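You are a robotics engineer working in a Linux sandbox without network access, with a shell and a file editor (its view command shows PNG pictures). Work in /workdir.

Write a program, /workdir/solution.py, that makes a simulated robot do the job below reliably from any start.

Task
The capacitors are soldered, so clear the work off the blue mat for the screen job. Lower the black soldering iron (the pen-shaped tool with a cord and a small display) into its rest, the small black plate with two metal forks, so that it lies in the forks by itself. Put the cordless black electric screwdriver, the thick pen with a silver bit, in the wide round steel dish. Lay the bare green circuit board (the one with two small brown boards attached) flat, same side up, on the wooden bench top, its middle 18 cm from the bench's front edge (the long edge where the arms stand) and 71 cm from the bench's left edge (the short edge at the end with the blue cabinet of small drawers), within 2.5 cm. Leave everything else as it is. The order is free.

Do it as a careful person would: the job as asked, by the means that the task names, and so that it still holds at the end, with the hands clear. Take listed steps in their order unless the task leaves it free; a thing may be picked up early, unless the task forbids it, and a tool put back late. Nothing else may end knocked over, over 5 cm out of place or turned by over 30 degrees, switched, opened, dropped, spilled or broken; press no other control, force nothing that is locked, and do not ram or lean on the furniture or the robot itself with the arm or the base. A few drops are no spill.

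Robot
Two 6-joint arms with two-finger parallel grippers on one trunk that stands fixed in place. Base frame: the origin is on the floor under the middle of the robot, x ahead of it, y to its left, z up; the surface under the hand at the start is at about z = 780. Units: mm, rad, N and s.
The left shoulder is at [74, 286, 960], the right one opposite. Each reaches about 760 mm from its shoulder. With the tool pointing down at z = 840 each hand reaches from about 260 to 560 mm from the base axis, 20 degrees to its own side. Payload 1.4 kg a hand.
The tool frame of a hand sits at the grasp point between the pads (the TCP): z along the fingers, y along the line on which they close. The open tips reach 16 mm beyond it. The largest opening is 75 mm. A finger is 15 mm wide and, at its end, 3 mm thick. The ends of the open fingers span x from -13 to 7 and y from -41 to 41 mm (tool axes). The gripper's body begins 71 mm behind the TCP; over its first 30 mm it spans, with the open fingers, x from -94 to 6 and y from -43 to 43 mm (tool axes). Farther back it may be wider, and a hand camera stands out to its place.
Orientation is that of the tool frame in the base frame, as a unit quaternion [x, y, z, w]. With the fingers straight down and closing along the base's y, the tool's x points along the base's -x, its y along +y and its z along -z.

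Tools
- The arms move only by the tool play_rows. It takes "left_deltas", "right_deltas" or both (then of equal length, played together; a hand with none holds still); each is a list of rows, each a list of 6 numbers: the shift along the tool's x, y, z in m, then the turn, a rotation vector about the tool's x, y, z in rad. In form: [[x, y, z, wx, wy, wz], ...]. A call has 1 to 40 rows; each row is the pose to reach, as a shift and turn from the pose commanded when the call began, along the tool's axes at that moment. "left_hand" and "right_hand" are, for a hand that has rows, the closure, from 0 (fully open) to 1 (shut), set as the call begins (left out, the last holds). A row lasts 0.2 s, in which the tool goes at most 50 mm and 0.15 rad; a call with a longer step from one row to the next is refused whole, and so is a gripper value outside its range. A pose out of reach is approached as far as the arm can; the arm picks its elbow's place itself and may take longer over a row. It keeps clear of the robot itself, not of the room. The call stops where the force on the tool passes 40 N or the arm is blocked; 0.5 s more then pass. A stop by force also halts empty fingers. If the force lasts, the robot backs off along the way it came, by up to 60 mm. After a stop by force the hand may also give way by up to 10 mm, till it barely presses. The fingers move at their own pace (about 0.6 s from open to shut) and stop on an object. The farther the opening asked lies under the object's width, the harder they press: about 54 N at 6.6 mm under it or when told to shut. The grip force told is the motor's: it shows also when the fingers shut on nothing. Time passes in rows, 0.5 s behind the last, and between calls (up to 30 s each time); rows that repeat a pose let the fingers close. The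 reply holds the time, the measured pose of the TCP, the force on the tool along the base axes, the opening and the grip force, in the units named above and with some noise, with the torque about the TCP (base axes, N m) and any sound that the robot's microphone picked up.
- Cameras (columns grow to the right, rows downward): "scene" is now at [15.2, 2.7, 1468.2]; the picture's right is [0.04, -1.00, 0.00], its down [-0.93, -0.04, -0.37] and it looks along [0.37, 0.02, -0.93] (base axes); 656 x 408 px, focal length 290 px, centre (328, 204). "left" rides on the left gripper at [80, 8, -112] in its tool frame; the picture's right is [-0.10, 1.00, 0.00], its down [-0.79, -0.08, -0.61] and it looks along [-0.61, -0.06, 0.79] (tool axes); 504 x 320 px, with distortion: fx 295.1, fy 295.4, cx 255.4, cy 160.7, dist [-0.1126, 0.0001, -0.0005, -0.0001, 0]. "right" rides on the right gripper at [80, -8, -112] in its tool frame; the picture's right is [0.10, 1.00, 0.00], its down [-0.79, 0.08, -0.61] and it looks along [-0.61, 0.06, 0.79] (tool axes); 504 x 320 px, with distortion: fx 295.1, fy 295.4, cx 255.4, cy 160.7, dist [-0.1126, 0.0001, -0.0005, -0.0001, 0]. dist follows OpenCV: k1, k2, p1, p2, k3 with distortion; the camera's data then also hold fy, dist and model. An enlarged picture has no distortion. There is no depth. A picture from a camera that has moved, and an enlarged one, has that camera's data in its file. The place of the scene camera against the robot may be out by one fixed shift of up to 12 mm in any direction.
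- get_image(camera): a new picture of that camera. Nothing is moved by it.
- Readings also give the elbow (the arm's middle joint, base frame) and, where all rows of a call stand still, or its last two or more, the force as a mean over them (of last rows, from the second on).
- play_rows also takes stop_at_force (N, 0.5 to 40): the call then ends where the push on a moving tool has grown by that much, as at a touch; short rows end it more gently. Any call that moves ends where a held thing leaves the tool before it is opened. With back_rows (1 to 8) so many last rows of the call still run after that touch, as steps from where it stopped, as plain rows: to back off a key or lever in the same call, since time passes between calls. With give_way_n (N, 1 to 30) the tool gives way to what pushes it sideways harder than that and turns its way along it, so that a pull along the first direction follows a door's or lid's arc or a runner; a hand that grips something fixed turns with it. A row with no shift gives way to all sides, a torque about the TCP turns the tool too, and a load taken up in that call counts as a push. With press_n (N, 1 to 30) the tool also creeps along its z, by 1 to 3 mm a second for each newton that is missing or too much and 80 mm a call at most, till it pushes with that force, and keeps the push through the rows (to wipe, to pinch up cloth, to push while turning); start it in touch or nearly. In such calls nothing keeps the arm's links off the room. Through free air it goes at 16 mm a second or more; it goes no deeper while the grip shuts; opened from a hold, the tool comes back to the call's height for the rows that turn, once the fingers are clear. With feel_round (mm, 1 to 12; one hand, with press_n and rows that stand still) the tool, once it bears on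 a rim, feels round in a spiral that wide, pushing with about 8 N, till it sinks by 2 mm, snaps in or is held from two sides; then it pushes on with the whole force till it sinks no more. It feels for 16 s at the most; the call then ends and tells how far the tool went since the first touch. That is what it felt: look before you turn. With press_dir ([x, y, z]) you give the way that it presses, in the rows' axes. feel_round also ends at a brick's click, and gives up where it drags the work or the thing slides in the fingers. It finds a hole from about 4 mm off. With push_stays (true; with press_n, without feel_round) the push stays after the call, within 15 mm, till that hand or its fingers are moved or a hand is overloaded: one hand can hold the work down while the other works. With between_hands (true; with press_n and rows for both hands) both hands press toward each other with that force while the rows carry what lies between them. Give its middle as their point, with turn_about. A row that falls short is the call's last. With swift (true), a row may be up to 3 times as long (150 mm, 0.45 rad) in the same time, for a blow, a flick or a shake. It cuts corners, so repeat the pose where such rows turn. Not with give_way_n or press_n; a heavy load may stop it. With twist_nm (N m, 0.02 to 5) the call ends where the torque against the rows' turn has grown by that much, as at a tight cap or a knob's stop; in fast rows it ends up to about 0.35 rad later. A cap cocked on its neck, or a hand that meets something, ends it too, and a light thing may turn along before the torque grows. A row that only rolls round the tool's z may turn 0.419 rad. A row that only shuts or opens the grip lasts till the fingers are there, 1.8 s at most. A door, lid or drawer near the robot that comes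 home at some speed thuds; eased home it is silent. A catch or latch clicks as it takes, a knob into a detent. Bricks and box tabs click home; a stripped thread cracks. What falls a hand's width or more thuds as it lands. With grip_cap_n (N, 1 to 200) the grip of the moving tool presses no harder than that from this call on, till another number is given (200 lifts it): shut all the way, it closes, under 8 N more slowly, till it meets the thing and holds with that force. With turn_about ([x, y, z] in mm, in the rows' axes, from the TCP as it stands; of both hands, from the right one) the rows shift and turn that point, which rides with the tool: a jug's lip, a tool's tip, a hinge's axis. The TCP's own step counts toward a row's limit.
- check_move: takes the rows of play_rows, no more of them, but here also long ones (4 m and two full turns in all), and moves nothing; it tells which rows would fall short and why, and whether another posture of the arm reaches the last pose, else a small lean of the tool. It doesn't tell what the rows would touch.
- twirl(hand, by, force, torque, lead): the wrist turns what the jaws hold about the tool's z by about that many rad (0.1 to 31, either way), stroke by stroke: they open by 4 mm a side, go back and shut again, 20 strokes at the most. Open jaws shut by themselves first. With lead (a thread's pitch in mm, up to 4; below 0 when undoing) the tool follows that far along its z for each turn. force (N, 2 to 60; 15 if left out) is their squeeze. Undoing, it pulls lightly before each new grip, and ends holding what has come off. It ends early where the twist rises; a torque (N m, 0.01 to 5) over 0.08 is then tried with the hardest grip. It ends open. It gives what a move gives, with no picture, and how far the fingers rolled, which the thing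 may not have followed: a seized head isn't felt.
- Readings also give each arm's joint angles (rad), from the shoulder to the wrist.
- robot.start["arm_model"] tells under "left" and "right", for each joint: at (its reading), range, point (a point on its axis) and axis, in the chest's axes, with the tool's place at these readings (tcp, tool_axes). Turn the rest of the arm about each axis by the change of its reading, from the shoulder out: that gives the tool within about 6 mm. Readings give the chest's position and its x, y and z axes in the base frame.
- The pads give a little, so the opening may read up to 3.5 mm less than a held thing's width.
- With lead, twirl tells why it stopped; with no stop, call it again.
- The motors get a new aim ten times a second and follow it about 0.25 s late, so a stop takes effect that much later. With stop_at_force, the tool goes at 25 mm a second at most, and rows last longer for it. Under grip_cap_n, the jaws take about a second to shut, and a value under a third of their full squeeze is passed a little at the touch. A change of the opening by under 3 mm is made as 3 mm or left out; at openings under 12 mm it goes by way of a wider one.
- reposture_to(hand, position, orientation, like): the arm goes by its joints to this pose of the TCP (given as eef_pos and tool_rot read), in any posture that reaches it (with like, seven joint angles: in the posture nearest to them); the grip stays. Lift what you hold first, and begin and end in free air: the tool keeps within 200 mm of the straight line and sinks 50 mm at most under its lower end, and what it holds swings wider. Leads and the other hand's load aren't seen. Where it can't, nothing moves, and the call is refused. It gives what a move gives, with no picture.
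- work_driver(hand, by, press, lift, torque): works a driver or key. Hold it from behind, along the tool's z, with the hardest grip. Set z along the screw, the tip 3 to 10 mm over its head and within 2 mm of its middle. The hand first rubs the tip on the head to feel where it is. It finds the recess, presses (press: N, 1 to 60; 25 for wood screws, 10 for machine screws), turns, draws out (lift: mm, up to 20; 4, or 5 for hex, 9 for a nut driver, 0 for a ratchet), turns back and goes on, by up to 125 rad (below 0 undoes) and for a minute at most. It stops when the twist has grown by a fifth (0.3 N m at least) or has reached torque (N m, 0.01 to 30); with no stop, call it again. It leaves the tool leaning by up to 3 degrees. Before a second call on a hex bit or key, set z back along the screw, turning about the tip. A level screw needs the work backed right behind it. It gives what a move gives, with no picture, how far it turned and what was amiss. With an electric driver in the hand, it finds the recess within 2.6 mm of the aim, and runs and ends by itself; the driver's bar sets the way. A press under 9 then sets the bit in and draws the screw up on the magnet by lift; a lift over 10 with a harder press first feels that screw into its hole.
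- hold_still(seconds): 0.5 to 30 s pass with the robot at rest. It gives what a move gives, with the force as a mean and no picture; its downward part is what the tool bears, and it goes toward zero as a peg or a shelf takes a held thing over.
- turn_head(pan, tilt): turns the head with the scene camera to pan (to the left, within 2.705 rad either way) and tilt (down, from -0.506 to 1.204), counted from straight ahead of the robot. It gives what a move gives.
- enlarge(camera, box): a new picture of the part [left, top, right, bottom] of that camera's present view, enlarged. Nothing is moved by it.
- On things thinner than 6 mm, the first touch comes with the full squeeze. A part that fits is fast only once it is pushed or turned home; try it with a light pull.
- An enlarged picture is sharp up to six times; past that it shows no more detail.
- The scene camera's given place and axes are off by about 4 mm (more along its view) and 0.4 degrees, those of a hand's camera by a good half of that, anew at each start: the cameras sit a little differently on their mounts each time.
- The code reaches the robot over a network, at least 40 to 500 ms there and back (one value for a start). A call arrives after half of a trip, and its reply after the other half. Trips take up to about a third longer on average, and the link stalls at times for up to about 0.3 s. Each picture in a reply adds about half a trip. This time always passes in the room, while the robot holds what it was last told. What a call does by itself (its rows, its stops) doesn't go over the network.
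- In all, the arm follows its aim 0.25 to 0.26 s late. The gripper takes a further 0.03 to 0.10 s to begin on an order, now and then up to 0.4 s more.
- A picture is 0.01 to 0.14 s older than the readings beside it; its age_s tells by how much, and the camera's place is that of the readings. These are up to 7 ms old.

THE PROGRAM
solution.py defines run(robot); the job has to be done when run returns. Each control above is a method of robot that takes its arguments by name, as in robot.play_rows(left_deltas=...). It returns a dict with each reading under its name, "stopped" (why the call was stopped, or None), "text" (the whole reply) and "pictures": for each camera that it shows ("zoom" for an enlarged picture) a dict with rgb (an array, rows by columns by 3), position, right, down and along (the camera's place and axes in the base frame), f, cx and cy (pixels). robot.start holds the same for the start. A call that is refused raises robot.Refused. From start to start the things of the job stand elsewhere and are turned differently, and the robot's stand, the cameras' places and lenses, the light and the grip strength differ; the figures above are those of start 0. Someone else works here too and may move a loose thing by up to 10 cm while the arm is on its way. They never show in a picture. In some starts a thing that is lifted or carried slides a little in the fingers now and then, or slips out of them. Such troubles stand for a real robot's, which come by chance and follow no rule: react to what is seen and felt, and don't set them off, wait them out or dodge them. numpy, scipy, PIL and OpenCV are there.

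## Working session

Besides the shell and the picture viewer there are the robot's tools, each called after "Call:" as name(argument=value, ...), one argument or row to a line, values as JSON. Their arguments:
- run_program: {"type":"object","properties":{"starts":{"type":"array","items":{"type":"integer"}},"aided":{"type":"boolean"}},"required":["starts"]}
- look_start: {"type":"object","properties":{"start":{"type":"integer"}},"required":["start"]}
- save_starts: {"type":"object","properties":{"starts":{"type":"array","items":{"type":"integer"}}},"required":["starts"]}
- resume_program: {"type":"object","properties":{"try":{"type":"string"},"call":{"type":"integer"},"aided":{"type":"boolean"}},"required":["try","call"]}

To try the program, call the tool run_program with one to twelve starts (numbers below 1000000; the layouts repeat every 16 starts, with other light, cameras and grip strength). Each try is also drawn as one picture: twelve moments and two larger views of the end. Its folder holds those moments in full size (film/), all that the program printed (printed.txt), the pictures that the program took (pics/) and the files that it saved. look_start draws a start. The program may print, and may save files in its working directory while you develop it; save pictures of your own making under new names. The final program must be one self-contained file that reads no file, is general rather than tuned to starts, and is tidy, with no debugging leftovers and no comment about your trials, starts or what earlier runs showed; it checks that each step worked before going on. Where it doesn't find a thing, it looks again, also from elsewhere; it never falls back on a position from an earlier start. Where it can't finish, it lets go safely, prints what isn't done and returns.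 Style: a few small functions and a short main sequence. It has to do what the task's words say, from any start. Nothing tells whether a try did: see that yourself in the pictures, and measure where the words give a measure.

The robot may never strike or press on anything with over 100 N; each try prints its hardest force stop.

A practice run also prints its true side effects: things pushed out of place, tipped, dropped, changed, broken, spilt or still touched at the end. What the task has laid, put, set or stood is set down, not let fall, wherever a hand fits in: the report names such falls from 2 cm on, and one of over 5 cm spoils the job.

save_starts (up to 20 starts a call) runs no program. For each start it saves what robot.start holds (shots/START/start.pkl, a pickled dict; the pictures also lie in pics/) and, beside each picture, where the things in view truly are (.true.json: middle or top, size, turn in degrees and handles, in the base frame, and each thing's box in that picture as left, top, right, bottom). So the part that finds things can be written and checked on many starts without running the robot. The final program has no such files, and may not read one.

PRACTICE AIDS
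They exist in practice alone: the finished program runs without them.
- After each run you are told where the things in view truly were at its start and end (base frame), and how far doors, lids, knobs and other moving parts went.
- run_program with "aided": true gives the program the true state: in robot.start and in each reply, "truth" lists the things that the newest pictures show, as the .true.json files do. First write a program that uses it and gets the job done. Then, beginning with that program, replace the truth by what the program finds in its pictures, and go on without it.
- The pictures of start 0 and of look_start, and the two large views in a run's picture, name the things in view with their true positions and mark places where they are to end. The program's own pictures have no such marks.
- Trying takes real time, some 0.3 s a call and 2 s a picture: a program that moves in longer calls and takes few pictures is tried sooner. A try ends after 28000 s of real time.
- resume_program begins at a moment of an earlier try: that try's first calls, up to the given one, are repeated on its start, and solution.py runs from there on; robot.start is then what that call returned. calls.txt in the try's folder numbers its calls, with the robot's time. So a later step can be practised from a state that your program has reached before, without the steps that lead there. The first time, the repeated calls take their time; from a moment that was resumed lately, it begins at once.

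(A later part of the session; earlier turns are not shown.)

```bash
cd /workdir && cat src/2_plan.py src/3_arm.py
```

```text
# ---------------------------------------------------------------- the plan of the bench

def texture(rgb, seen):
    """The fine pattern of the bare bench and mat, freed of the lighting, and where it shows."""
    def mean(values, width):
        return cv2.GaussianBlur(values * bare, (0, 0), width) / (cv2.GaussianBlur(bare, (0, 0), width) + 1e-3)

    smooth = cv2.GaussianBlur(rgb, (0, 0), 0.7)
    bare = ((is_wood(smooth) | is_mat(smooth)) & seen).astype(np.float32)
    bare = cv2.erode(cv2.morphologyEx(bare, cv2.MORPH_CLOSE, np.ones((3, 3))), np.ones((3, 3)))
    r, g, b = np.moveaxis(rgb, -1, 0)
    layers = []
    for layer, floor in ((np.log(g + b + 20), 0.015), ((b - r) / (b + r + 20), 0.05)):
        detail = mean(layer, 1) - mean(layer, 4)
        layers.append(detail / np.sqrt(mean(detail ** 2, 6) + floor ** 2) * bare)
    return np.dstack(layers), bare


class Plan:
    """The pattern of the bench from above, against which a hand's picture is matched."""

    def __init__(self, views):
        self.levels = {}
        for step in (4, 2, 1):
            points = grid(*WORK_AREA, step, TOP + 1.5)
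            self.levels[step] = (points, *texture(*from_above(views, points, 0.4 * step)))

    def overlay(self, view, step):
        """The points of the plan near the camera, with pattern and mask from the plan and from the view."""
        points, pattern, bare = self.levels[step]
        height = view.camera[2, 3] - TOP
        near = norm(points - view.camera[:3, 3], axis=-1) < 1.6 * height + 130
        window = tuple(slice(index.min(), index.max()) for index in np.nonzero(near))
        rgb, seen = view.colours(view.pixels(points[window]), max(0.3, 0.3 * step * view.focal[0] / (height + 30)))
        return points[window], pattern[window], bare[window], *texture(rgb, seen & near[window])

    def jump(self, view, reach=12):
        """Moves the view's camera to the best match among coarse shifts and turns."""
        start, matches = view.camera, []
        for yaw in (-4, 0, 4):
            view.camera = twisted(start, np.radians([0, 0, 0, 0, 0, yaw]))
            _, pattern, _, shown, _ = self.overlay(view, 4)
            scores = cv2.matchTemplate(cv2.copyMakeBorder(pattern, *[reach] * 4, cv2.BORDER_CONSTANT), shown, cv2.TM_CCORR)
            x, y = 4.0 * (np.array(np.unravel_index(scores.argmax(), scores.shape)) - reach)
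            lean = 0.6 / (start[2, 3] - TOP)
            matches.append((scores.max(), twisted(view.camera, np.array([0.4 * x, 0.4 * y, 0, lean * y, -lean * x, 0]))))
        view.camera = max(matches, key=lambda match: match[0])[1]

    def slide(self, view, step):
        """Moves the view's camera one Gauss-Newton step toward the plan; gives the match from 0 to 1."""
        def mean(values):
            return cv2.GaussianBlur(values.sum(-1) * both, (0, 0), 8)

        points, pattern, bare, shown, shown_bare = self.overlay(view, step)
        both = bare * shown_bare
        match = mean(shown * pattern) / np.sqrt(mean(shown ** 2) * mean(pattern ** 2) + 0.003)
        use = cv2.erode(both, np.ones((3, 3))) > 0
        if use.sum() * step ** 2 < 3000:
            return 0.0
        rays = points[use] - view.camera[:3, 3]
        along_x, along_y = (slope[use] for slope in np.gradient((shown + pattern) / 2, step, axis=(0, 1)))
        slopes = np.stack([along_x, along_y, -(along_x * rays[:, :1] + along_y * rays[:, 1:2]) / rays[:, 2:]], -1)
        effect = np.concatenate([slopes, np.cross(rays[:, None], slopes)], -1).reshape(-1, 6)
        miss = (shown - pattern)[use]
        weighted = effect.T * (np.clip(match[use, None] + 0.2, 0.05, 1) ** 2 / (1 + miss ** 2)).ravel()
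        damping = np.diag([0.05] * 3 + [1e3] * 3)
        view.camera = twisted(view.camera, 1.5 * np.linalg.solve(weighted @ effect + damping, weighted @ miss.ravel()))
        return match[use].mean()

    def locate(self, view):
        """Corrects the pose of the view's camera, if the view matches the plan; tells whether it does."""
        start = view.camera
        for coarse in (False, True):
            if coarse:
                self.jump(view)
            match = [self.slide(view, step) for step in [4] * 7 + [2] * 5 + [1] * 3][-1]
            LOG('   match', match, coarse)
            if match > 0.35 and norm(view.camera[:3, 3] - start[:3, 3]) < 45:
                return True
            view.camera = start
        return False


def wood_edge(views, frame, length, reach):
    """The line, as two points, at which the wood ends along the frame's y axis."""
    plan, known = from_above(views, place(frame, grid((0, length), (0, reach), 2.0, 0.0)), 0.8)
    r, g, b = np.moveaxis(plan, -1, 0)
    wood = cv2.morphologyEx(((r - b > 0.15 * (r + b + 10)) & (r > g)).astype(np.uint8), cv2.MORPH_OPEN, np.ones((3, 3)))
    xs, ys = np.arange(0, length, 2.0), reach - 1 - 2.0 * wood[:, ::-1].argmax(1)
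    inside = wood.any(1) & known[np.arange(len(xs)), (ys // 2 + 3).astype(int).clip(0, known.shape[1] - 1)] & (ys < reach - 8)
    xs, ys = xs[inside], ys[inside]
    on_line = max((np.abs(ys - y - slope * (xs - x)) < 3 for x, y in zip(xs, ys) for slope in np.arange(-0.2, 0.2, 0.01)),
                  key=np.sum, default=np.zeros(0))
    LOG('   edge', on_line.sum(), len(xs))
    require(on_line.sum() >= 50, "an edge of the bench is not in view")
    line = np.polyfit(xs[on_line], ys[on_line], 1)
    return place(frame, [(x, np.polyval(line, x), 0) for x in xs[on_line][[0, -1]]])[:, :2]


class Bench:
    """What the scene camera has seen: its views, the plan, the things and the board's place."""

    def __init__(self, robot):
        self.robot, self.gains = robot, white_balance(robot.start["pictures"]["scene"])
        self.mount = np.eye(4)
        self.views, self.found, self.plan, self.spot = [], {}, None, None

    def zoom(self, pan, targets, times=3):
        """Turns the head and gives an enlarged view round each target."""
        self.robot.turn_head(pan=pan, tilt=1.0)
        whole = self.robot.get_image(camera="scene")["pictures"]["scene"]
        size = np.array(whole["rgb"].shape[1::-1])
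        part = size / times
        corners = np.clip(View(whole, 1, camera_pose(whole)).pixels(targets) - part / 2, 0, size - part)
        pictures = [self.robot.enlarge(camera="scene", box=[int(v) for v in (*corner, *(corner + part))])["pictures"]["zoom"]
                    for corner in corners]
        return [View(picture, self.gains, camera_pose(picture) @ self.mount) for picture in pictures]

    def level(self):
        """Corrects the camera's height and tilt by the mat, which lies flat and is of known size."""
        mat, share = best_fit(MAT, candidates(MAT, self.views), self.views, np.array([20, 20, 20, 2, 2, 5]), 22)
        LOG('mat', mat[:3, 3], np.degrees(mat[2, :2]), share)
        if share > 0.6:
            given = self.views[0].camera
            true = pose((0, 0, MAT.height), yaw_of(mat)) @ inverse(mat) @ given
            true[:2, 3] = given[:2, 3]
            self.mount = inverse(given) @ true
            for view in self.views:
                view.camera = view.camera @ self.mount

    def survey(self):
        first = not self.views
        self.views = self.zoom(0.0, [(x, y, TOP) for x in (280, 600) for y in (210, -210)])
        if first:
            self.level()
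        self.plan, self.found = Plan(self.views), {}

    def find(self, shape, views=None):
        """The thing's pose, or None.  Without views it is looked for once in those of the last survey."""
        if views or shape not in self.found:
            frame, share = best_fit(shape, candidates(shape, views or self.views), views or self.views, LEVEL)
            LOG('find', shape.name, frame[:3, 3], yaw_of(frame), share)
            self.found[shape] = frame if share > shape.enough else None
        return self.found[shape]

    def measure_spot(self):
        """Finds the board's place from the front and left edges."""
        front = wood_edge(self.views, pose((450, -400, TOP), 90), 800, 400)
        left = wood_edge(self.zoom(0.95, [(480, 900, TOP)]), pose((200, 650, TOP)), 560, 450)
        leftward = unit(front[1] - front[0])
        axes = np.array([leftward[::-1] * [1, -1], leftward])
        self.spot = np.array([axes[0] @ front[0] + FROM_FRONT, axes[1] @ left.mean(0) - FROM_LEFT]) @ axes
        LOG('spot', self.spot, front.ravel(), left.ravel())


# ---------------------------------------------------------------- arms

JOINTS = [0, 1, 3, 4, 5, 6]
FRICTION = np.array([3, 13, 4.5, 2.5, 3, 4.5]) / 1000    # rad by which each joint trails its aim
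SAG = np.array([0, 3, 0, 1.5, 0, 0]) / 1000              # rad by which it gives way to the arm's weight
STRAIGHTEST_ELBOW = 0.53
FULL_OPENING = 75.0
GRIP_FORCE = 35.0
FINGERTIP = (6, 0, 16)             # the lowest corner of the fingers, in the tool frame


def pointing(yaw=0.0, pitch=0.0, roll=0.0):
    """A hand that points down, leans by pitch toward the direction yaw and by roll to the side of it."""
    return pose(yaw=yaw) @ pose(roll=roll) @ pose(pitch=180 - pitch)


class Arm:
    """An arm that learns from its camera by how much its joint readings are off."""

    def __init__(self, robot, side):
        self.robot, self.side, self.sign = robot, side, 1 if side == "left" else -1
        start, model = robot.start, robot.start["arm_model"][side]
        self.chest = rigid(np.array(start["chest axes"]).T, start["chest position"])
        self.at, self.range, self.pivots, self.axes = (np.array(model[key])[JOINTS] for key in ("at", "range", "point", "axis"))
        self.tool = rigid(np.array(model["tool_axes"]).T, model["tcp"])
        self.offsets = np.zeros(9)                       # of the six joints, then of the plan against the base
        self.doubt = np.diag([0.035] * 6 + [10] * 3) ** 2
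        self.lag = np.zeros(6)                           # how far each joint that has stuck is behind its aim
        self.note(start)
        self.command = self.pose
        picture = start["pictures"][side]
        self.gains = white_balance(picture)
        self.mount = self.given_mount = inverse(self.pose) @ camera_pose(picture)
        self.home, self.ready = (pose((x, y * self.sign, 1000)) @ pointing() for x, y in ((150, 500), (350, 320)))

    def forward(self, joints):
        """The tool's pose at these joint angles, and its twist per radian of each joint."""
        frame, axes, pivots = self.chest, [], []
        turns = Rotation.from_rotvec(self.axes * (joints - self.at)[:, None]).as_matrix()
        for axis, pivot, turn in zip(self.axes, self.pivots, turns):
            axes.append(frame[:3, :3] @ axis)
            pivots.append(place(frame, pivot))
            frame = frame @ rigid(turn, pivot - turn @ pivot)
        frame = frame @ self.tool
        return frame, np.c_[np.cross(axes, frame[:3, 3] - pivots), axes].T

    def backward(self, goal, joints):
        """The joint angles near the given ones that bring the tool to the goal, or None."""
        scale = np.array([1, 1, 1, 300, 300, 300])
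        for _ in range(25):
            frame, effect = self.forward(joints)
            miss, effect = twist_to(frame, goal) * scale, effect * scale[:, None]
            if np.abs(miss).max() < 0.05:
                return joints
            change = np.linalg.solve(effect.T @ effect + 10 * np.eye(6), effect.T @ miss)
            joints = joints + change * min(1, 0.5 / np.abs(change).max())
        return None

    def joints_for(self, goal):
        """The joint readings at which the hand truly is at the goal, or None."""
        joints = self.backward(shifted(goal, -self.offsets[6:]), np.array([0, 0.6, 1.2, 1.2, 1.57, 0]))
        return None if joints is None else joints - self.offsets[:6]

    def reaches(self, goal, margin):
        """Whether the hand gets to the goal within the joints' ranges, with the elbow bent by the margin to spare."""
        joints = self.joints_for(goal)
        if joints is None or joints[2] < STRAIGHTEST_ELBOW + margin:
            return False
        return (joints > self.range[:, 0] + 0.06).all() and (joints < self.range[:, 1] - 0.06).all()

    def row_to(self, joints):
        """The shift and turn from the commanded pose to that of these joint readings, as the robot takes them."""
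        shift, turn = twist_to(self.command, self.forward(joints)[0]).reshape(2, 3) @ self.command[:3, :3]
        return np.r_[shift / 1000, turn]

    def passes(self, goals):
        """Whether the hand can go through these poses without meeting the robot itself."""
        way = [self.joints_for(goal) for goal in (self.ready, *goals, self.ready)]
        if any(joints is None for joints in way):
            return False
        reply = self.robot.check_move(**{f"{self.side}_deltas": [self.row_to(joints).tolist() for joints in way]})
        LOG('  check', reply["text"][:150])
        return "fall short" not in reply["text"]

    @property
    def pose(self):
        return shifted(self.forward(self.joints + self.offsets[:6])[0], self.offsets[6:])

    def note(self, reply):
        """Takes over the readings of a reply."""
        read = rigid(Rotation.from_quat(reply[f"{self.side}_tool_rot"]).as_matrix(), reply[f"{self.side}_eef_pos"])
        self.settle(read, np.array(reply[f"{self.side}_joint angles"])[JOINTS])
        self.gap = reply[f"{self.side}_finger_gap"]

    def settle(self, read, joints):
        exact = self.backward(read, joints)
        self.joints = joints if exact is None else exact

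    def play(self, rows, **options):
        """Plays the rows and keeps track of the commanded pose."""
        try:
            reply = self.robot.play_rows(**{f"{self.side}_deltas": rows.tolist()}, **options)
        except self.robot.Refused as why:
            raise Trouble(f"a move was refused ({why})") from why
        self.note(reply)
        self.command = self.command @ twisted(np.eye(4), rows[-1] * [1000, 1000, 1000, 1, 1, 1])
        if reply["stopped"] or "out of reach" in reply["text"]:
            self.command = self.forward(self.joints)[0]
        return reply["stopped"]

    def step(self, goal):
        """One straight move, with each joint's aim set past the goal by its friction."""
        target, before = self.joints_for(goal), self.joints
        require(target is not None, "it is out of reach")
        way = np.sign(target - before) * (np.abs(target - before) > 0.0012)
        aim = target + way * np.maximum(FRICTION, way * self.lag)
        row = self.row_to(aim - SAG)
        length, angle = 1000 * norm(row[:3]), norm(row[3:])
        count = min(int(max(length / 20, angle / 0.07, length ** 0.5 / 1.5)) + 1, 39)
        eased = np.sin(np.linspace(0, np.pi / 2, count + 1)[1:]) ** 2
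        stopped = self.play(np.outer([*eased, 1], row))
        stuck = (way != 0) & (way * (self.joints - before) < 0.5 * np.abs(target - before)) & (not stopped)
        self.lag = np.where(stuck, aim - self.joints, 0)
        LOG('    step', goal[:3, 3], 'miss', twist_to(goal, self.pose) * [1, 1, 1, 57, 57, 57], 'gap', self.gap, stopped or '')
        require(not stopped, f"the move was stopped ({stopped})")
        require(norm(self.pose[:3, 3] - goal[:3, 3]) < 30, "the arm was held back")

    def move(self, goal):
        """Goes to the goal, and corrects if it ends far off."""
        for _ in range(3):
            self.step(goal)
            if norm(twist_to(self.pose, goal) * [1, 1, 1, 100, 100, 100]) < 5:
                break

    def creep(self, goal):
        """Goes to the goal in short steps, till it is there or touches something; gives the way left."""
        direction = unit(goal[:3, 3] - self.pose[:3, 3])
        left, pressed = norm(goal[:3, 3] - self.pose[:3, 3]), 0.0
        for _ in range(25):
            stride = min(left, 5.0)
            self.step(shifted(goal, (stride - left) * direction))
            gained = left - (goal[:3, 3] - self.pose[:3, 3]) @ direction
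            left, pressed = left - gained, pressed + max(stride - gained, 2) if gained < 0.4 * stride else 0.0
            if left < 1.2 or pressed > 9:
                break
        return left

    def grip(self, gap):
        """Opens the fingers to the gap; at 0 they hold what is between them."""
        closure = float(np.clip(1 - gap / FULL_OPENING, 0, 1))
        self.play(np.zeros((8 if gap == 0 else 3, 6)), grip_cap_n=GRIP_FORCE, **{f"{self.side}_hand": closure})
        LOG('  grip', gap, '->', self.gap)

    def go(self, goal):
        """A long move through the air, which swings round the shoulder on the way from or to the home pose."""
        if (self.pose[0, 3] < 200) != (goal[0, 3] < 200):
            self.step(self.ready)
        self.step(goal)

    def park(self):
        if norm(self.pose[:3, 3] - self.home[:3, 3]) > 40:
            self.go(self.home)

    def look(self):
        """A new view from the hand's camera."""
        picture = self.robot.get_image(camera=self.side)["pictures"][self.side]
        self.settle(camera_pose(picture) @ inverse(self.given_mount), self.joints)
        return self.view(picture)

    def view(self, picture):
        """The picture as a view from where the hand is, with the gripper marked as hidden."""
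        view = View(picture, self.gains, self.pose @ self.mount)
        tip = [(7.5, -1, 17.5), (7.5, 5.5, 17), (7.5, 10, -13), (-5, -1, 17), (-15, -1, 7), (-40, -1, -28), (-40, -1, -70)]
        base = [(7.5, 10, -13), (7.5, 29, -55), (7.5, 29, -75), (-40, -1, -70), (-40, -1, -28)]
        for side, piece in itertools.product((1, -1), (tip, base)):
            view.hide(place(self.pose, (np.array(piece) + [0, self.gap / 2, 0]) * [1, side, 1]))
        view.hidden[int(view.pixels(place(self.pose, (7, 0, -57)))[1]):] = 1
        return view

    def find_fingers(self):
        """Corrects the camera's place on the hand by where it sees the open fingers."""
        view = self.look()
        view.hidden[:], view.camera = 0, self.mount
        fingers, share = fit(FINGERS, FINGERS_IN_TOOL, [view], np.array([4, 4, 4, 0.01, 0.01, 0.01]), 6)
        LOG('fingers', self.side, fingers[:3, 3], share)
        if share > 0.7:
            self.mount = shifted(self.mount, -fingers[:3, 3])

    def locate(self, plan, view, joints):
        """Corrects the offsets by a view that was taken at these joint readings, if it matches the plan."""
        frame, effect = self.forward(joints + self.offsets[:6])
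        frame, effect = shifted(frame, self.offsets[6:]), np.c_[effect, np.eye(6, 3)]
        view.camera = frame @ self.mount
        if plan.locate(view):
            miss = twist_to(frame, view.camera @ inverse(self.mount))
            LOG('  locate', self.side, miss * [1, 1, 1, 57, 57, 57])
            self.doubt += np.diag([0.004] * 6 + [1] * 3) ** 2
            gain = self.doubt @ effect.T @ inverse(effect @ self.doubt @ effect.T + np.diag([0.5] * 3 + [0.003] * 3) ** 2)
            self.offsets += gain @ miss
            self.doubt -= gain @ effect @ self.doubt
            view.camera = shifted(self.forward(joints + self.offsets[:6])[0], self.offsets[6:]) @ self.mount
        return view

    def look_at(self, plan):
        """A new view from the hand's camera, with the hand's pose corrected by it."""
        view = self.look()
        return self.locate(plan, view, self.joints)
```

```bash
cd /workdir && cat src/4_job.py; cat dev/hook.py; cat dev/build.sh; cat dev/final.py
```

```text
# ---------------------------------------------------------------- where the things go

FORK_TOP, IN_FORKS = TOP + 44, 32.0          # the second is the height of the iron's axis over the bench
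DISH_RADIUS = 75.0
ROLLED = 35.0                                # from this angle on, the screwdriver counts as rolled over
BOARD_CORNERS = [(47, -42), (47, 44), (-34, 44), (-80, 8), (-104, -48), (47, -42)]      # with the brown boards


def clearance(bench, points, holders=(DISH, REST)):
    """How far outside the dish and the rest the nearest of the points lies, seen from above."""
    gaps = [norm(np.atleast_2d(points)[:, :2] - bench.find(holder)[:2, 3], axis=1).min() - (DISH_RADIUS if holder is DISH else 60)
            for holder in holders if bench.find(holder) is not None]
    return min(gaps, default=np.inf)


def board_rim(frame):
    return place(frame, np.array(edge(GREEN, *[(x, y, 0) for x, y in BOARD_CORNERS], spacing=8))[:, :3])


def board_goals(bench, frame):
    """Poses at the board's place that keep it off other things, the least turned first."""
    if bench.spot is None:
        bench.measure_spot()
    points = place(pose((*bench.spot, TOP)), grid((-150, 150), (-150, 150), 1.0, 0.0))
    free = is_wood(from_above(bench.views, points, 1.0)[0]).astype(np.uint8)
    cv2.fillConvexPoly(free, (board_rim(frame @ np.diag([1.15, 1.15, 1, 1]))[:, :2] - bench.spot + 150)[:, ::-1].astype(np.int32), 1)
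    room = cv2.distanceTransform(cv2.morphologyEx(free, cv2.MORPH_CLOSE, np.ones((7, 7))), cv2.DIST_L2, 3)
    goals = []
    for turn, shift in itertools.product(range(-180, 180, 15), [(0, 0), (8, 0), (-8, 0), (0, 8), (0, -8)]):
        goal = pose((*(bench.spot + shift), BOARD.height - 2), yaw_of(frame) + turn)
        cells = (board_rim(goal)[:, :2] - bench.spot + 150).astype(int)
        gap = min(room[cells[:, 0], cells[:, 1]].min(), clearance(bench, board_rim(goal)), 15)
        if gap > 2:
            goals.append((abs(turn) / 30 + norm(shift) / 2 - gap, goal))
    return [goal for _, goal in sorted(goals, key=lambda entry: entry[0])]


def iron_goals(bench, frame):
    """The pose with the handle on both forks, the cord staying on its side and the tip clear of the dish."""
    rest = max((bench.find(REST) @ pose(yaw=turn) for turn in (0, 180)), key=lambda turned: turned[:3, 0] @ frame[:3, 0])
    goals = [rest @ pose((along, 0, IN_FORKS)) for along in (-26, -23, -20, -17)]
    return [max(goals, key=lambda goal: min(clearance(bench, place(goal, (-107, 0, 0)), [DISH]), 10))]


def leaning_in(dish, yaw):
    """The screwdriver, which is longer than the dish is wide, with its rear end on the bottom and its front on the rim."""
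    return pose(dish[:3, 3], yaw) @ pose((58, 0, 17.5), pitch=15) @ pose((-91.5, 0, 0))


def screwdriver_goals(bench, frame):
    """Poses in the dish whose overhanging bit is clear of the rest and the iron, the least turned first."""
    goals = [leaning_in(bench.find(DISH), yaw_of(frame) + turn) for turn in sorted(range(-180, 180, 15), key=abs)]
    return [goal for goal in goals if clearance(bench, place(goal, (-109, 0, 0)), [REST]) > 10]


# ---------------------------------------------------------------- whether they are there

def board_is_placed(bench):
    frame = bench.find(BOARD)
    return frame is not None and bench.spot is not None and norm(frame[:2, 3] - bench.spot) < 14


def iron_is_placed(bench):
    rest = bench.find(REST)
    if rest is None:
        return False
    guesses = [rest @ pose(yaw=turn) @ pose((along, 0, IN_FORKS)) for turn in (0, 180) for along in (-38, -26, -14)]
    frame, share = best_fit(IRON, guesses, bench.views, LEVEL)
    forks = place(inverse(frame) @ rest, [(-36, 0, 0), (36, 0, 0)])
    LOG('iron placed?', forks.ravel(), share)
    return share > 0.38 and np.abs(forks[:, 1]).max() < 7 and -35 < forks[:, 0].min() < 12


def in_dish(bench):
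    """The screwdriver's pose, if it lies in the dish, else None."""
    dish = bench.find(DISH)
    if dish is None:
        return None
    shifts = [pose((along, aside, 0)) for along in (-14, -7, 0, 7) for aside in range(-18, 19, 3)]
    guesses = [leaning_in(dish, yaw) @ shift for yaw in range(0, 360, 2) for shift in shifts]
    frame, share = best_fit(SCREWDRIVER, strongest(SCREWDRIVER, guesses, bench.views), bench.views, LEVEL, 5)
    LOG('screwdriver placed?', frame[:3, 3], yaw_of(frame), np.degrees(np.arcsin(frame[2, 0])), share)
    return frame if share > 0.38 and clearance(bench, place(frame, (86, 0, 0)), [DISH]) < 0 else None


def screwdriver_is_placed(bench):
    return in_dish(bench) is not None


def roll_in_dish(bench):
    """The screwdriver's pose in the dish and by how much it has rolled, from a close view."""
    frame = in_dish(bench)
    require(frame is not None, "it is not in the dish")
    view, = bench.zoom(0.0, [frame[:3, 3]], 5)
    frame, _ = fit(SCREWDRIVER, frame, [view], LEVEL / 4, 3)
    SHOW(view, SCREWDRIVER, frame)
    return frame, roll_of(frame, view)


def screwdriver_is_unrolled(bench):
    try:
        return abs(roll_in_dish(bench)[1]) < ROLLED
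    except Trouble:
        return False


# ---------------------------------------------------------------- picking and placing

class Job:
    """One piece of work.  The fingertips go to one of the `spots` in the thing's frame, open to `opening` and close across `width`."""

    def __init__(self, title, work, is_done, shape, spots, width, opening, goals=None, holder=None):
        self.title, self.work, self.is_done, self.shape = title, work, is_done, shape
        self.width, self.opening, self.goals, self.holder = width, opening, goals, holder
        self.spots = itertools.cycle(spots)
        self.spot, self.round = next(self.spots), shape is not BOARD

    def hold(self, turn, pitch, roll):
        """The hand's pose in the thing's frame."""
        fingertip = pose(self.spot, turn + (0 if self.round else 90)) @ pose((-5, 0, 0))
        return fingertip @ pointing(0, pitch, roll) @ inverse(pose(FINGERTIP))

    def is_held(self, arm):
        return self.width - 5 < arm.gap < self.width + 4


def look_for(arms, bench, shape):
    """The thing's pose from the survey or, failing that, from the hands' cameras over the bench."""
    for x, arm in itertools.product((430, 300), arms):
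        if bench.find(shape) is None:
            arm.go(pose((x, 120 * arm.sign, TOP + 200)) @ pointing(-25 * arm.sign, 25))
            arm.grip(FULL_OPENING)
            bench.find(shape, [arm.look_at(bench.plan)])
            arm.park()
    require(bench.find(shape) is not None, f"the {shape.name} was not found")
    return bench.find(shape)


def backed(hand, by):
    """The hand drawn back so that its camera has in view what the fingers would grip."""
    return hand @ pose((0.25 * max(by - 25, 0), 0, -by))


def lifted(hand, by):
    """The hand raised, and drawn in a little so that the arm does not stretch farther."""
    return shifted(hand, (*(-0.25 * by * unit(hand[:2, 3])), by))


def can_work(arm, bench, hand, margin):
    """Whether the arm reaches the pose and the air above it, with its camera clear of the things on the bench."""
    camera = (hand @ arm.mount)[:3, 3]
    if camera[2] < TOP + 52 or np.hypot(max(clearance(bench, camera), 0), max(camera[2] - FORK_TOP, 0)) < 30:
        return False
    if not (arm.reaches(hand, margin) and arm.reaches(lifted(hand, 60), margin / 2) and arm.reaches(backed(hand, 70), 0)):
        return False
    return arm.passes([lifted(hand, 60), shifted(hand, (-10, 0, -12)), backed(hand, 25), lifted(backed(hand, 25), 45)])


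def choose_grip(arms, bench, job, frame):
    """The arm and the most upright grip with which the thing can be both taken and put down, and where it goes."""
    goals = job.goals(bench, frame)
    require(goals, "its place is not free")
    rolls = (0, 8, -8, 16, -16, 24, -24) if job.round else (0,)
    grips = sorted(itertools.product((0, 180), range(4, 47, 3), rolls),
                   key=lambda grip: abs(grip[1] - 10) + 2 * abs(grip[2]) + 30 * (job.round and not grip[0]))
    for margin, (turn, pitch, roll), arm in itertools.product((0.36, 0.16), grips, arms):
        if can_work(arm, bench, frame @ job.hold(turn, pitch, roll), margin):
            for goal in goals:
                if can_work(arm, bench, goal @ job.hold(turn, pitch, 0), margin):
                    LOG('choose', arm.side, margin, turn, pitch, roll, goal[:3, 3], yaw_of(goal))
                    return arm, (turn, pitch, roll), goal
    raise Trouble("no hand reaches it")


def refit(job, frame, view):
    """The thing's pose as the hand's camera sees it; a rod keeps its height and its place along its axis."""
    frame, share = fit(job.shape, frame, [view], LEVEL * [0.02 if job.round else 1, 1, 1, 1, 1, 1], 7)
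    LOG('refit', frame[:3, 3], yaw_of(frame), np.degrees(np.arcsin(frame[2, 0])), share); SHOW(view, job.shape, frame)
    require(share > job.shape.enough, "it is not where it was seen")
    return frame


def sight(arm, bench, job, frame, grip):
    """Brings the hand over the thing and gives its pose; a rod's height comes from both cameras."""
    arm.go(backed(frame @ job.hold(*grip), 85))
    arm.grip(job.opening)
    view = arm.look_at(bench.plan)
    if job.round:
        guesses = [propped(frame, bench.views[0].camera, lifts) for lifts in itertools.product((0, 18, 36), repeat=2)]
        frame, _ = best_fit(job.shape, guesses, [view], RAISED, helpers=bench.views)
    return refit(job, frame, view)


def take(arm, bench, job, frame, grip):
    """Closes the fingers on the thing, after a last look from just above it."""
    for by in (55, 38, 27):
        arm.step(backed(frame @ job.hold(*grip), by))
    hand = refit(job, frame, arm.look_at(bench.plan)) @ job.hold(*grip)
    arm.move(backed(hand, 22))
    left = arm.creep(hand)
    LOG('down', left); SHOW(arm.look())
    if left > 4.5:
        job.spot = next(job.spots)
        raise Trouble("the fingers met something on their way down")
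    arm.step(arm.pose)
    arm.grip(0)
    require(job.is_held(arm), "it is not between the fingers")


def way_over(bench, job, start, goal):
    """The thing's poses on the way to above its goal, no higher than the things in between call for."""
    rims = [board_rim(twisted(start, part * twist_to(start, goal))) for part in np.linspace(0, 1, 9)]
    height = TOP + 38 if not job.round and clearance(bench, np.vstack(rims)) > 12 else FORK_TOP + 27
    return [lifted(start, 18), lifted(start, max(height - start[2, 3], 22)), pose((*goal[:2, 3], height), yaw_of(goal))]


def check_over_goal(arm, bench, job, held):
    """Makes sure that the dish or rest is still below; gives the thing's pose in the tool frame as it is now."""
    view = arm.look_at(bench.plan)
    slack = np.array([1, 0.01, 1, 0.01, 1, 0.01] if job.round else [0.01, 1, 1, 1, 0.01, 0.01])
    frame, share = fit(job.shape, arm.pose @ held, [view], slack)
    LOG('in hand', twist_to(np.eye(4), inverse(arm.pose @ held) @ frame) * [1, 1, 1, 57, 57, 57], share); SHOW(view, job.shape, frame)
    if share > 0.6:
        held = inverse(arm.pose) @ frame
    if job.holder:
        view.hide(place(arm.pose @ held, list(itertools.product((-60, 100), (-8, 8), (-4, 4)))))
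        holder, share = fit(job.holder, bench.find(job.holder), [view], LEVEL / 4)
        LOG('holder', twist_to(bench.find(job.holder), holder) * [1, 1, 1, 57, 57, 57], share); SHOW(view, job.holder, holder)
        require(share > 0.33 and norm(holder[:3, 3] - bench.find(job.holder)[:3, 3]) < 8, f"the {job.holder.name} has been moved")
    return held


def deliver(arm, bench, job, held, goal):
    """Lowers the held thing onto its goal or, if that cannot be done, back onto where it came from."""
    source, passed = arm.pose, []
    try:
        for stop in way_over(bench, job, source @ held, goal):
            passed.append(stop @ inverse(held))
            arm.step(passed[-1])
            require(job.is_held(arm), "it has slipped out of the fingers")
        hand = goal @ inverse(check_over_goal(arm, bench, job, held))
        arm.move(shifted(hand, (0, 0, 22)))
        left = arm.creep(shifted(hand, (0, 0, -12)))
        LOG('put down: height', left - 12); SHOW(arm.look(), job.shape, arm.pose @ held)
        require(job.is_held(arm), "it has slipped out of the fingers")
        require(3 < left < 24, "it did not come to rest at the height of its place")
    except Trouble:
        for stop in reversed(passed):
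            if job.is_held(arm):
                with contextlib.suppress(Trouble):
                    arm.step(stop)
        if job.is_held(arm):
            arm.creep(lifted(source, -30))
        raise


def withdraw(arm, job):
    """Lets go, draws the fingers out and parks the hand."""
    with contextlib.suppress(Trouble):
        arm.step(arm.pose)
    arm.grip(job.opening)
    hand = arm.pose
    for stop in (backed(hand, 7), backed(hand, 25), lifted(backed(hand, 25), 50)):
        with contextlib.suppress(Trouble):
            arm.step(stop)
    SHOW(arm.look())
    with contextlib.suppress(Trouble):
        arm.park()


def transfer(arms, bench, job):
    if job.holder:
        look_for(arms, bench, job.holder)
    frame = look_for(arms, bench, job.shape)
    arm, grip, _ = choose_grip(arms, bench, job, frame)
    try:
        frame = sight(arm, bench, job, frame, grip)
        _, grip, goal = choose_grip([arm], bench, job, frame)
        take(arm, bench, job, frame, grip)
        deliver(arm, bench, job, inverse(job.hold(*grip[:2], 0)), goal)
    finally:
        withdraw(arm, job)


def choose_stroke(arms, bench, job, frame, turn):
    """The arm, its grip, and the first and last roll of the longest stroke toward this turn about the screwdriver's axis."""
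    for most, pitch, middle, arm in itertools.product((70, 50, 30), (4, -5, 13, 22), (0, 12, -12), arms):
        rolls = middle + np.clip(turn, -most, most) * np.array([-0.5, 0.5])
        if all(can_work(arm, bench, frame @ pose(roll=roll) @ job.hold(180, pitch, 0), 0.16) for roll in rolls):
            LOG('stroke', arm.side, pitch, rolls)
            return arm, (180, pitch, 0), rolls
    raise Trouble("no hand reaches it")


def roll_back(arms, bench, job):
    """Turns the screwdriver where it lies in the dish, if it has rolled over."""
    frame, roll = roll_in_dish(bench)
    if abs(roll) >= ROLLED:
        turn_in_dish(arms, bench, job, frame, -roll)


def turn_in_dish(arms, bench, job, frame, turn):
    arm, grip, (first, last) = choose_stroke(arms, bench, job, frame, turn)
    try:
        take(arm, bench, job, sight(arm, bench, job, frame, grip) @ pose(roll=first), grip)
        axis = arm.pose @ inverse(job.hold(*grip))
        for part in (0.5, 1):
            arm.step(axis @ pose(roll=part * (last - first)) @ job.hold(*grip))
        left = arm.creep(shifted(arm.pose, (0, 0, -10)))
        LOG('put down: height', left - 10); SHOW(arm.look())
    finally:
        withdraw(arm, job)


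# ---------------------------------------------------------------- the main sequence

TRIES = 7


def list_jobs():
    return [Job("lay the circuit board on the bench", transfer, board_is_placed,
                BOARD, [(-17.4, y, 1) for y in (3, 12, -6)], 22, 37, board_goals),
            Job("lower the soldering iron into its rest", transfer, iron_is_placed,
                IRON, [(x, 0, -8.5) for x in (14, 27, 6)], 15, 28, iron_goals, REST),
            Job("put the screwdriver in the dish", transfer, screwdriver_is_placed,
                SCREWDRIVER, [(x, 0, -6.5) for x in (10, 5, 25)], 16, 28, screwdriver_goals, DISH),
            Job("leave the screwdriver the right way up", roll_back, screwdriver_is_unrolled,
                SCREWDRIVER, [(x, 0, -9) for x in (12, 20)], 16, 32)]


def prepare(robot):
    """Moves the arms out of the scene camera's view, surveys the bench and calibrates both hands."""
    arms, bench = [Arm(robot, "right"), Arm(robot, "left")], Bench(robot)
    first = [(arm.view(robot.start["pictures"][arm.side]), arm.joints) for arm in arms]
    for arm in arms:
        arm.park()
        arm.find_fingers()
    bench.survey()
    for arm, (view, joints) in zip(arms, first):
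        arm.locate(bench.plan, view, joints)
    return arms, bench


def run(robot):
    arms, bench = prepare(robot)
    jobs, done, tried = list_jobs(), [], []
    while job := next((job for job in jobs if job not in done and tried.count(job) < TRIES), None):
        tried.append(job)
        try:
            job.work(arms, bench, job)
            done.append(job)
        except Trouble as why:
            LOG('TROUBLE', why)
            print(f"Could not {job.title} yet: {why}.")
            if tried.count(job) == TRIES:
                break
        bench.survey()
        done = [job for job in done if job.is_done(bench)]
        LOG('DONE', [job.shape.name for job in done])
    for job in jobs:
        if job not in done and not job.is_done(bench):
            print(f"Not done: {job.title}.")
    EXTRA(arms, bench, jobs)


# ======== dev hooks
import time as _time, traceback as _tb
np.set_printoptions(precision=1, suppress=True, linewidth=220)
_log = None
_shown = [0]
_calls = [0]


def LOG(*a):
    if _log is None:
        return
    _log.write('%3d ' % _calls[0] + ' '.join('%.2f' % x if isinstance(x, (float, np.floating)) else str(x) for x in a) + '\n')
    _log.flush()


def SHOW(view, *items):
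    if _log is None:
        return
    k = 1.5
    im = cv2.resize(view.rgb.clip(0, 255).astype(np.uint8)[:, :, ::-1], None, fx=k, fy=k, interpolation=cv2.INTER_CUBIC)
    hid = cv2.resize(view.hidden, None, fx=k, fy=k, interpolation=cv2.INTER_NEAREST)
    cv2.drawContours(im, cv2.findContours(hid, cv2.RETR_LIST, cv2.CHAIN_APPROX_SIMPLE)[0], -1, (255, 0, 255), 1)
    for shape, frame in zip(items[::2], items[1::2]):
        for p in (view.pixels(shape.outline(frame, view)) + 0.5) * k - 0.5:
            if abs(p).max() < 1e4:
                cv2.circle(im, (int(round(p[0])), int(round(p[1]))), 1, (0, 0, 255), -1)
    cv2.imwrite('show_%02d_c%03d.jpg' % (_shown[0], _calls[0]), im)
    np.savez('view_%02d_c%03d.npz' % (_shown[0], _calls[0]), rgb=view.rgb.clip(0, 255).astype(np.uint8), hidden=np.packbits(view.hidden), camera=view.camera, focal=view.focal,
             centre=view.centre, bend=view.bend, frames=np.array(items[1::2]), names=np.array([s.name for s in items[::2]]))
    _shown[0] += 1


class _Spy:
    def __init__(s, robot):
        s._r, s.start, s.Refused = robot, robot.start, robot.Refused
        s._raw = open('raw.txt', 'w')
        s._seen = {}

    def __getattr__(s, name):
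        def call(**kw):
            r = getattr(s._r, name)(**kw)
            _calls[0] += 1
            if name in ('get_image', 'enlarge') and r.get('truth'):
                t = r['truth']
                t = t['things'] if isinstance(t, dict) else t
                now = {x['name']: (x.get('centre'), x.get('yaw'), x.get('tilt')) for x in t if x['name'] in ('soldering iron', 'electric screwdriver', 'green circuit board', 'steel parts dish', 'soldering iron rest', 'wire nippers')}
                new = {k: v for k, v in now.items() if s._seen.get(k) != v}
                s._seen.update(new)
                if new:
                    LOG('  TRUTH', new)
            if name == 'play_rows':
                side = 'left' if 'left_deltas' in kw else 'right'
                s._raw.write(repr((_calls[0], side, kw[side + '_deltas'][-1], r[side + '_eef_pos'], r[side + '_tool_rot'], r[side + '_joint angles'],
                                   r[side + '_wrist_force'], r[side + '_finger_gap'], r[side + '_grip_force'], r['stopped'], r['time_s'])) + '\n')
                s._raw.flush()
                if r['stopped'] or 'sound' in r['text'] or 'short' in r['text']:
                    LOG('!! TEXT', ' | '.join(l for l in r['text'].split('\n') if not l.startswith(('left_', 'right_', 'chest', 'head', 'time'))))
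            return r
        return call


_run = run


def run(robot):
    global _log
    _log = open('log.txt', 'w')
    t = _time.time()
    try:
        _run(_Spy(robot))
    except Exception:
        LOG(_tb.format_exc())
        raise
    LOG('real time', _time.time() - t, 'cpu', _time.process_time())


def EXTRA(arms, bench, jobs):
    """experiment: roll the screwdriver on purpose"""
    import random
    plans = [[45, 70, 70, 70, 70, 70], [-60, -60, -60, -60, -30], [70, 50, -60], [-40, -70, 60], [30, 70, 70, -70, -25], [-70, -70, 70, 30]]
    dish = bench.find(DISH)[:2, 3]
    known = np.array([(344, -48), (265, 17), (261, -20), (305, -57), (323, -4), (253, -68)])
    plan = plans[int(norm(known - dish, axis=1).argmin())]
    LOG('EXTRA', plan)
    for turn in plan:
        try:
            frame, roll = roll_in_dish(bench)
            LOG('TURN', turn)
            turn_in_dish(arms, bench, jobs[3], frame, turn)
        except Trouble as why:
            LOG('TROUBLE', why)
        bench.survey()
    try:
        roll_in_dish(bench)
    except Trouble as why:
        LOG('TROUBLE', why)
#!/bin/bash
# dev build: sources + hooks -> solution.py
cd /workdir && cat src/*.py dev/hook.py > solution.py && python3 -c "import solution" && rm -rf __pycache__
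#!/usr/bin/env python3
"""final build: sources without LOG/SHOW -> solution.py"""
import glob, re, ast, sys
text = ''.join(open(f).read() for f in sorted(glob.glob('/workdir/src/*.py')))
out = []
for line in text.split('\n'):
    if re.match(r'\s*(LOG|SHOW)\(', line):
        continue
    assert 'LOG(' not in line and 'SHOW(' not in line, line
    out.append(line)
text = '\n'.join(out)
tree = ast.parse(text)
names = [n.id for n in ast.walk(tree) if isinstance(n, ast.Name)] + [n.attr for n in ast.walk(tree) if isinstance(n, ast.Attribute)]
for n in ast.walk(tree):
    if isinstance(n, (ast.FunctionDef, ast.ClassDef)) and n.name not in names and not n.name.startswith('__') and n.name != 'run':
        print('unused def', n.name)
for n in set(names):
    if names.count(n) == 1:
        stores = [m for m in ast.walk(tree) if (isinstance(m, ast.Name) and m.id == n or isinstance(m, ast.Attribute) and m.attr == n) and isinstance(m.ctx, ast.Store)]
        if stores: print('stored only', n, stores[0].lineno)
open(sys.argv[1] if len(sys.argv) > 1 else '/workdir/solution.py', 'w').write(text)
print(len(out), 'lines; longest', max(map(len, out)))
```

```bash
cd /workdir && cat dev/off.py dev/t21.py dev/t22.py dev/rl.py dev/sum.py; ls runs | tail -40
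```

```text
import sys,json,glob,time,pickle; sys.path.insert(0,'/workdir/dev')
from util import load
LOG=SHOW=lambda *a:None
for f in sorted(glob.glob('/workdir/src/*.py')): exec(open(f).read())
np.set_printoptions(precision=2,suppress=True,linewidth=200)
STARTS=[0,1,2,3,4,5,6,7,8,9,13,15]
def truth(i): return {t['name']:t for t in json.load(open(f'/workdir/runs/005_start{i}/truth.json'))}
def draw(view,items,k=2,crop=None):
    im=cv2.resize(view.rgb.clip(0,255).astype(np.uint8)[:,:,::-1],None,fx=k,fy=k,interpolation=cv2.INTER_CUBIC)
    hid=cv2.resize(view.hidden,None,fx=k,fy=k,interpolation=cv2.INTER_NEAREST)
    cv2.drawContours(im,cv2.findContours(hid,cv2.RETR_LIST,cv2.CHAIN_APPROX_SIMPLE)[0],-1,(255,0,255),1)
    for shape,frame in items:
        for p in (view.pixels(shape.outline(frame,view))+0.5)*k-0.5:
            if abs(p).max()<1e4: cv2.circle(im,(int(round(p[0])),int(round(p[1]))),1,(0,0,255),-1)
    return im
def tiles(i,sl=slice(0,4)):
    g=white_balance(load(f'/workdir/runs/005_start{i}/pics/000_scene'))
    return [View(p,g,camera_pose(p)) for p in map(load,sorted(glob.glob(f'/workdir/runs/005_start{i}/pics/*zoom.png'))[sl])]
def calibrated(i):
    "scene views (4 tiles + 3 zooms) shifted into the true frame by the mat"
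    import os
    V=tiles(i,slice(0,7)); T=truth(i); o=np.array(T['green circuit board']['centre'])-[560,37,789]
    fn=f'/workdir/v/cam{i}.npy'
    if not os.path.exists(fn):
        m,s=search(MAT,V[:4],np.array([20,20,20,.01,.01,5]),count=1)
        y=(yaw_of(m)+90)%180-90
        np.save(fn,pose([622+o[0],4+o[1],MAT.height])@inverse(pose(m[:3,3],y))@V[0].camera)
    for v in V: v.camera=np.load(fn)@inverse(tiles0[i])@v.camera
    return V,T,o
class _T0(dict):
    def __missing__(s,i):
        s[i]=tiles(i,slice(0,1))[0].camera; return s[i]
tiles0=_T0()
def hands(i,side):
    fs=sorted(glob.glob(f'/workdir/runs/005_start{i}/pics/*_{side}.png')); g=white_balance(load(fs[1]))
    return [View(p,g,camera_pose(p)) for p in map(load,fs)]
def search(shape,views,slack=LEVEL): return best_fit(shape,candidates(shape,views),views,slack)
exec(open('/workdir/dev/off.py').read())
def bench_of(r,back=0):
    g=white_balance(load(r+'/pics/000_scene'))
    Z=[p for p in map(load,sorted(glob.glob(r+'/pics/*zoom.png'))) if p['f']<1000]
    B=Bench.__new__(Bench); B.views=[View(p,g,camera_pose(p)) for p in Z[:4]]; B.mount=np.eye(4); B.level(); B.found={}; B.gains=g
    B.views=[View(p,g,camera_pose(p)@B.mount) for p in Z[len(Z)-4*back-4:len(Z)-4*back]]
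    return B
def dots(V,shape,frame,box,k=3):
    view=V[1]
    im=cv2.resize(view.rgb.clip(0,255).astype(np.uint8)[:,:,::-1],None,fx=k,fy=k,interpolation=cv2.INTER_CUBIC)
    view=max(V,key=lambda v:find_edges(shape,frame,v,2.5)[3].mean())
    im=cv2.resize(view.rgb.clip(0,255).astype(np.uint8)[:,:,::-1],None,fx=k,fy=k,interpolation=cv2.INTER_CUBIC)
    pix,nrm,drop,seen=find_edges(shape,frame,view,2.5)
    P=view.pixels(shape.outline(frame,view)); miss=((P-pix)*nrm).sum(1)
    for p,d,m,s in zip((P+.5)*k-.5,drop,miss,seen):
        if s: cv2.circle(im,(int(round(p[0])),int(round(p[1]))),2,(0,255,0) if d>.18 and abs(m)<1.6 else (0,0,255) if d>.18 else (255,0,255),-1)
    c=((view.pixels(frame[:3,3])+.5)*k).astype(int); im=cv2.copyMakeBorder(im,*[box]*4,cv2.BORDER_CONSTANT)
    return im[c[1]:c[1]+2*box,c[0]:c[0]+2*box]
if __name__=='__main__':
    ims=[]
    for r in sys.argv[1:]:
        B=bench_of(r); dish=B.find(DISH)
        R=[(y,)+fit(SCREWDRIVER,leaning_in(dish,y),B.views,RAISED/3,10) for y in range(-160,-100,10)]
        print(r,[(y,round(s,2)) for y,f,s in R])
        ims.append(dots(B.views,SCREWDRIVER,max(R,key=lambda x:x[2])[1],270,2))
    cv2.imwrite('v/a.png',np.hstack(ims))
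exec(open('/workdir/dev/t21.py').read().split("if __name__")[0])
for r in sys.argv[1:]:
    B=bench_of(r); t=time.time(); out=[]
    LOG=lambda *a: out.append(a) if a[0].startswith('screwdriver pl') else None
    f=in_dish(B); a=out[0]
    print(r[5:],f is not None,a[1],'%.1f %.1f share %.2f'%a[2:], 'rear r %.0f'%(clearance(B,place(f,(86,0,0)),[DISH])+75) if f is not None else '','%.1fs'%(time.time()-t),end=' | ')
    LOG=lambda *a:None
    B.views=[View(p,B.gains,camera_pose(p)@B.mount) for p in map(load,sorted(glob.glob(r+'/pics/*zoom.png'))[:4])]
    LOG=lambda *a: out.append(a) if a[0].startswith('screwdriver pl') else None
    f=in_dish(B); print('empty:',f is not None,'%.2f'%out[-1][-1])
import re,sys
for r in sys.argv[1:]:
    L=open(r+'/log.txt').read().split('\n'); on=False; out=[]; tr=None
    for l in L:
        m=re.search(r"'electric screwdriver': \(\[([^\]]*)\], ([-\d.]+), (\d+)\)",l)
        if m: tr='(%s|%d|t%s)'%(m[1].replace('.0','').replace(' ',''),float(m[2]),m[3])
        w=l.split()
        if len(w)<2: continue
        if w[1]=='roll': on=True; out.append('\n  %s true%s meas %d s%.1f'%(w[0],tr,float(w[2]),float(w[3])))
        elif not on: continue
        elif w[1]=='TURN': out.append('TURN'+w[2])
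        elif w[1]=='stroke': out.append(''.join(w[2][0]+w[3]))
        elif w[1]=='refit': out.append('fit'+w[-1]+'/z'+l.split(']')[0].split()[-1])
        elif w[1]=='down': out.append('dn'+w[2])
        elif w[1]=='put': out.append('put'+w[-1]+' '+str(tr))
        elif w[1]=='TROUBLE': out.append(l[4:90])
        elif w[1]=='grip' and w[2]=='0': out.append('gap'+w[-1])
    print(r,' '.join(out))
import sys,re,glob
for run in sys.argv[1:]:
    out=[]
    for l in open(run+'/log.txt'):
        w=l.split()
        if len(w)<2: out.append(l.strip()); continue
        if w[1]=='refit': out.append('fit'+w[-1][1:])
        elif w[1]=='down': out.append('dn%.1f'%float(w[2]))
        elif w[1]=='choose': 
            c='\n   '+w[0]+' '+w[2][0].upper()+'/'.join(w[3:7])+'>'+w[-1].split('.')[0]
            if out and out[-1].startswith('fit') : c='/'.join(w[4:7])
            out.append(c)
        elif w[1]=='holder': out.append('holder'+w[-1][1:])
        elif w[1]=='in': out.append('hand['+','.join('%.0f'%float(x) for x in re.findall(r'-?\d+\.\d*',l.split('[')[1].split(']')[0]))+']'+w[-1][1:])
        elif w[1]=='put': out.append('put'+w[-1])
        elif w[1]=='TROUBLE': out.append('TROUBLE('+('slip' if 'left the tool' in l else ' '.join(w[2:])[:60])+')')
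        elif w[1]=='DONE': out.append('DONE%d'%(l.count(',')+1 if "[]" not in l else 0))
        elif w[1]=='check' and 'short' in l: out.append('x')
        elif w[1]=='!!' and 'left the tool' not in l: out.append('!!'+w[0]+re.sub(r".*(stopped|out of reach|heard)",r"\1",l.strip())[:50])
        elif w[1]=='match' and float(w[2])<0.4: out.append('nomatch'+w[2])
        elif not w[0].isdigit(): out.append(l.strip()[:100])
    print(run.split('/')[-1],' '.join(out))
005_start7
005_start8
005_start9
006_start0
007_start1
008_start1
009_start1
010_start0
010_start10
010_start6
010_start8
011_start0
012_start10
012_start13
012_start2
012_start5
012_start6
012_start8
013_start10
013_start13
013_start2
013_start4
013_start5
013_start8
014_start11
014_start12
014_start14
014_start15
014_start16
014_start17
014_start22
014_start3
014_start7
014_start9
015_start28
015_start32
015_start33
015_start35
015_start38
015_start7
```

```bash
cd /workdir && python3 dev/rl.py runs/015_* | head -120
```

```text
runs/015_start28 
  170 true(268,-40,821|-120|t13) meas -25 s12.6 
  179 true(268,-40,821|-120|t13) meas -25 s12.5 
  182 true(268,-40,821|-120|t13) meas -25 s12.7 TURN-70 r4 fit0.68/z821.1 fit0.19/z823.2 TROUBLE it is not where it was seen 
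  209 true(268,-40,821|-120|t13) meas -25 s12.7 TURN-70 r4 fit0.68/z825.4 fit0.77/z825.6 dn-1.02 gap15.00 put-1.72 (268,-40,821|-120|t13) 
  253 true(273,-43,821|-119|t61) meas -90 s14.2 TURN70 r4 fit0.70/z821.6 fit0.42/z823.3 dn0.84 gap15.30 put-1.96 (273,-43,821|-119|t61) 
  295 true(264,-35,822|-119|t13) meas -25 s12.1 TURN30 r4 fit0.64/z821.5 fit0.40/z821.9 TROUBLE it is not where it was seen 
  322 true(264,-35,822|-119|t13) meas -25 s11.9
runs/015_start32 
  200 true(366,-27,821|-135|t13) meas -25 s14.3 
  209 true(366,-27,821|-135|t13) meas -25 s14.4 
  212 true(366,-27,821|-135|t13) meas -25 s14.5 TURN45 r4 fit0.58/z821.5 fit0.87/z821.4 dn0.12 gap15.10 put-0.96 (366,-27,821|-135|t13) 
  253 true(364,-30,820|-136|t32) meas -125 s1.4 TURN70 r4 fit0.64/z820.4 fit0.60/z822.7 dn0.89 gap15.40 put-0.86 (364,-30,820|-136|t32) 
  294 true(359,-24,821|-139|t87) meas 85 s4.5 TURN70 r4 fit0.59/z820.7 fit0.68/z822.3 dn0.42 gap15.10 put-2.92 (359,-24,821|-139|t87) 
  335 true(362,-23,821|-141|t86) meas 85 s4.8 TURN70 r4 fit0.62/z820.8 fit0.70/z821. dn-1.56 gap15.10 put-2.09 (362,-23,821|-141|t86) TROUBLE it is not in the dish TROUBLE it is not in the dish TROUBLE it is not in the dish
runs/015_start33 
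  163 true(283,38,821|-135|t12) meas -25 s12.3 
  172 true(283,38,821|-135|t12) meas -25 s11.9 
  175 true(283,38,821|-135|t12) meas -25 s12.2 TURN-60 r4 fit0.60/z820.9 fit0.86/z821.1 dn0.55 gap15.20 put-0.64 (283,38,821|-135|t12) 
  216 true(283,35,820|-134|t61) meas -90 s14.3 TURN-60 r4 fit0.62/z820.4 fit0.69/z820.7 dn-0.09 gap15.20 put-0.67 (283,35,820|-134|t61) TROUBLE it is not in the dish TROUBLE it is not in the dish TROUBLE it is not in the dish TROUBLE it is not in the dish
runs/015_start35 
  165 true(344,17,821|-135|t12) meas -25 s12.9 
  174 true(344,17,821|-135|t12) meas -25 s12.9 
  177 true(344,17,821|-135|t12) meas -25 s12.7 TURN30 r4 fit0.60/z821.4 fit0.77/z821.4 dn-0.09 gap15.20 put-0.79 (344,17,821|-135|t12) 
  217 true(342,17,821|-135|t31) meas -120 s0.8 TURN70 r4 fit0.62/z820.9 fit0.76/z821.3 dn0.89 gap15.20 put-0.39 (342,17,821|-135|t31) 
  257 true(340,18,821|-136|t88) meas 90 s5.5 TURN70 r4 fit0.59/z821. fit0.75/z821.2 dn-1.05 gap15.20 put-0.88 (340,18,821|-136|t88) TROUBLE it is not in the dish TROUBLE it is not in the dish TROUBLE it is not in the dish
runs/015_start38 
  167 true(328,-35,821|-135|t13) meas -25 s13.1 
  176 true(328,-35,821|-135|t13) meas -25 s13.1 
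  179 true(328,-35,821|-135|t13) meas -25 s13.0 TURN-40 r4 fit0.61/z820.4 fit0.56/z820.4 dn0.85 gap15.30 put-2.32 (328,-35,821|-135|t13) 
  220 true(328,-37,821|-135|t32) meas -55 s14.8 TURN-70 r4 fit0.70/z819.9 fit0.51/z820.1 dn-0.41 gap15.30 put-2.74 (328,-37,821|-135|t32) 
  261 true(329,-39,821|-134|t90) meas -120 s12.8 TURN60 r4 fit0.78/z819.6 fit0.67/z820.3 dn0.23 gap15.10 put-0.53 (329,-39,821|-134|t90) 
  301 true(328,-38,821|-134|t32) meas -55 s14.9
runs/015_start7 
  201 true(278,11,822|-120|t13) meas -25 s13.3 
  210 true(278,11,822|-120|t13) meas -25 s13.4 
  213 true(278,11,822|-120|t13) meas -25 s13.5 TURN70 r4 fit0.57/z821.2 fit0.76/z820.9 dn0.77 gap15.20 put-0.67 (278,11,822|-120|t13) 
  254 true(277,10,822|-120|t58) meas 60 s3.7 TURN50 r4 fit0.51/z820. fit0.50/z819.8 dn0.39 gap15.20 put-0.79 (277,10,822|-120|t58) TROUBLE it is not in the dish TROUBLE it is not in the dish
```

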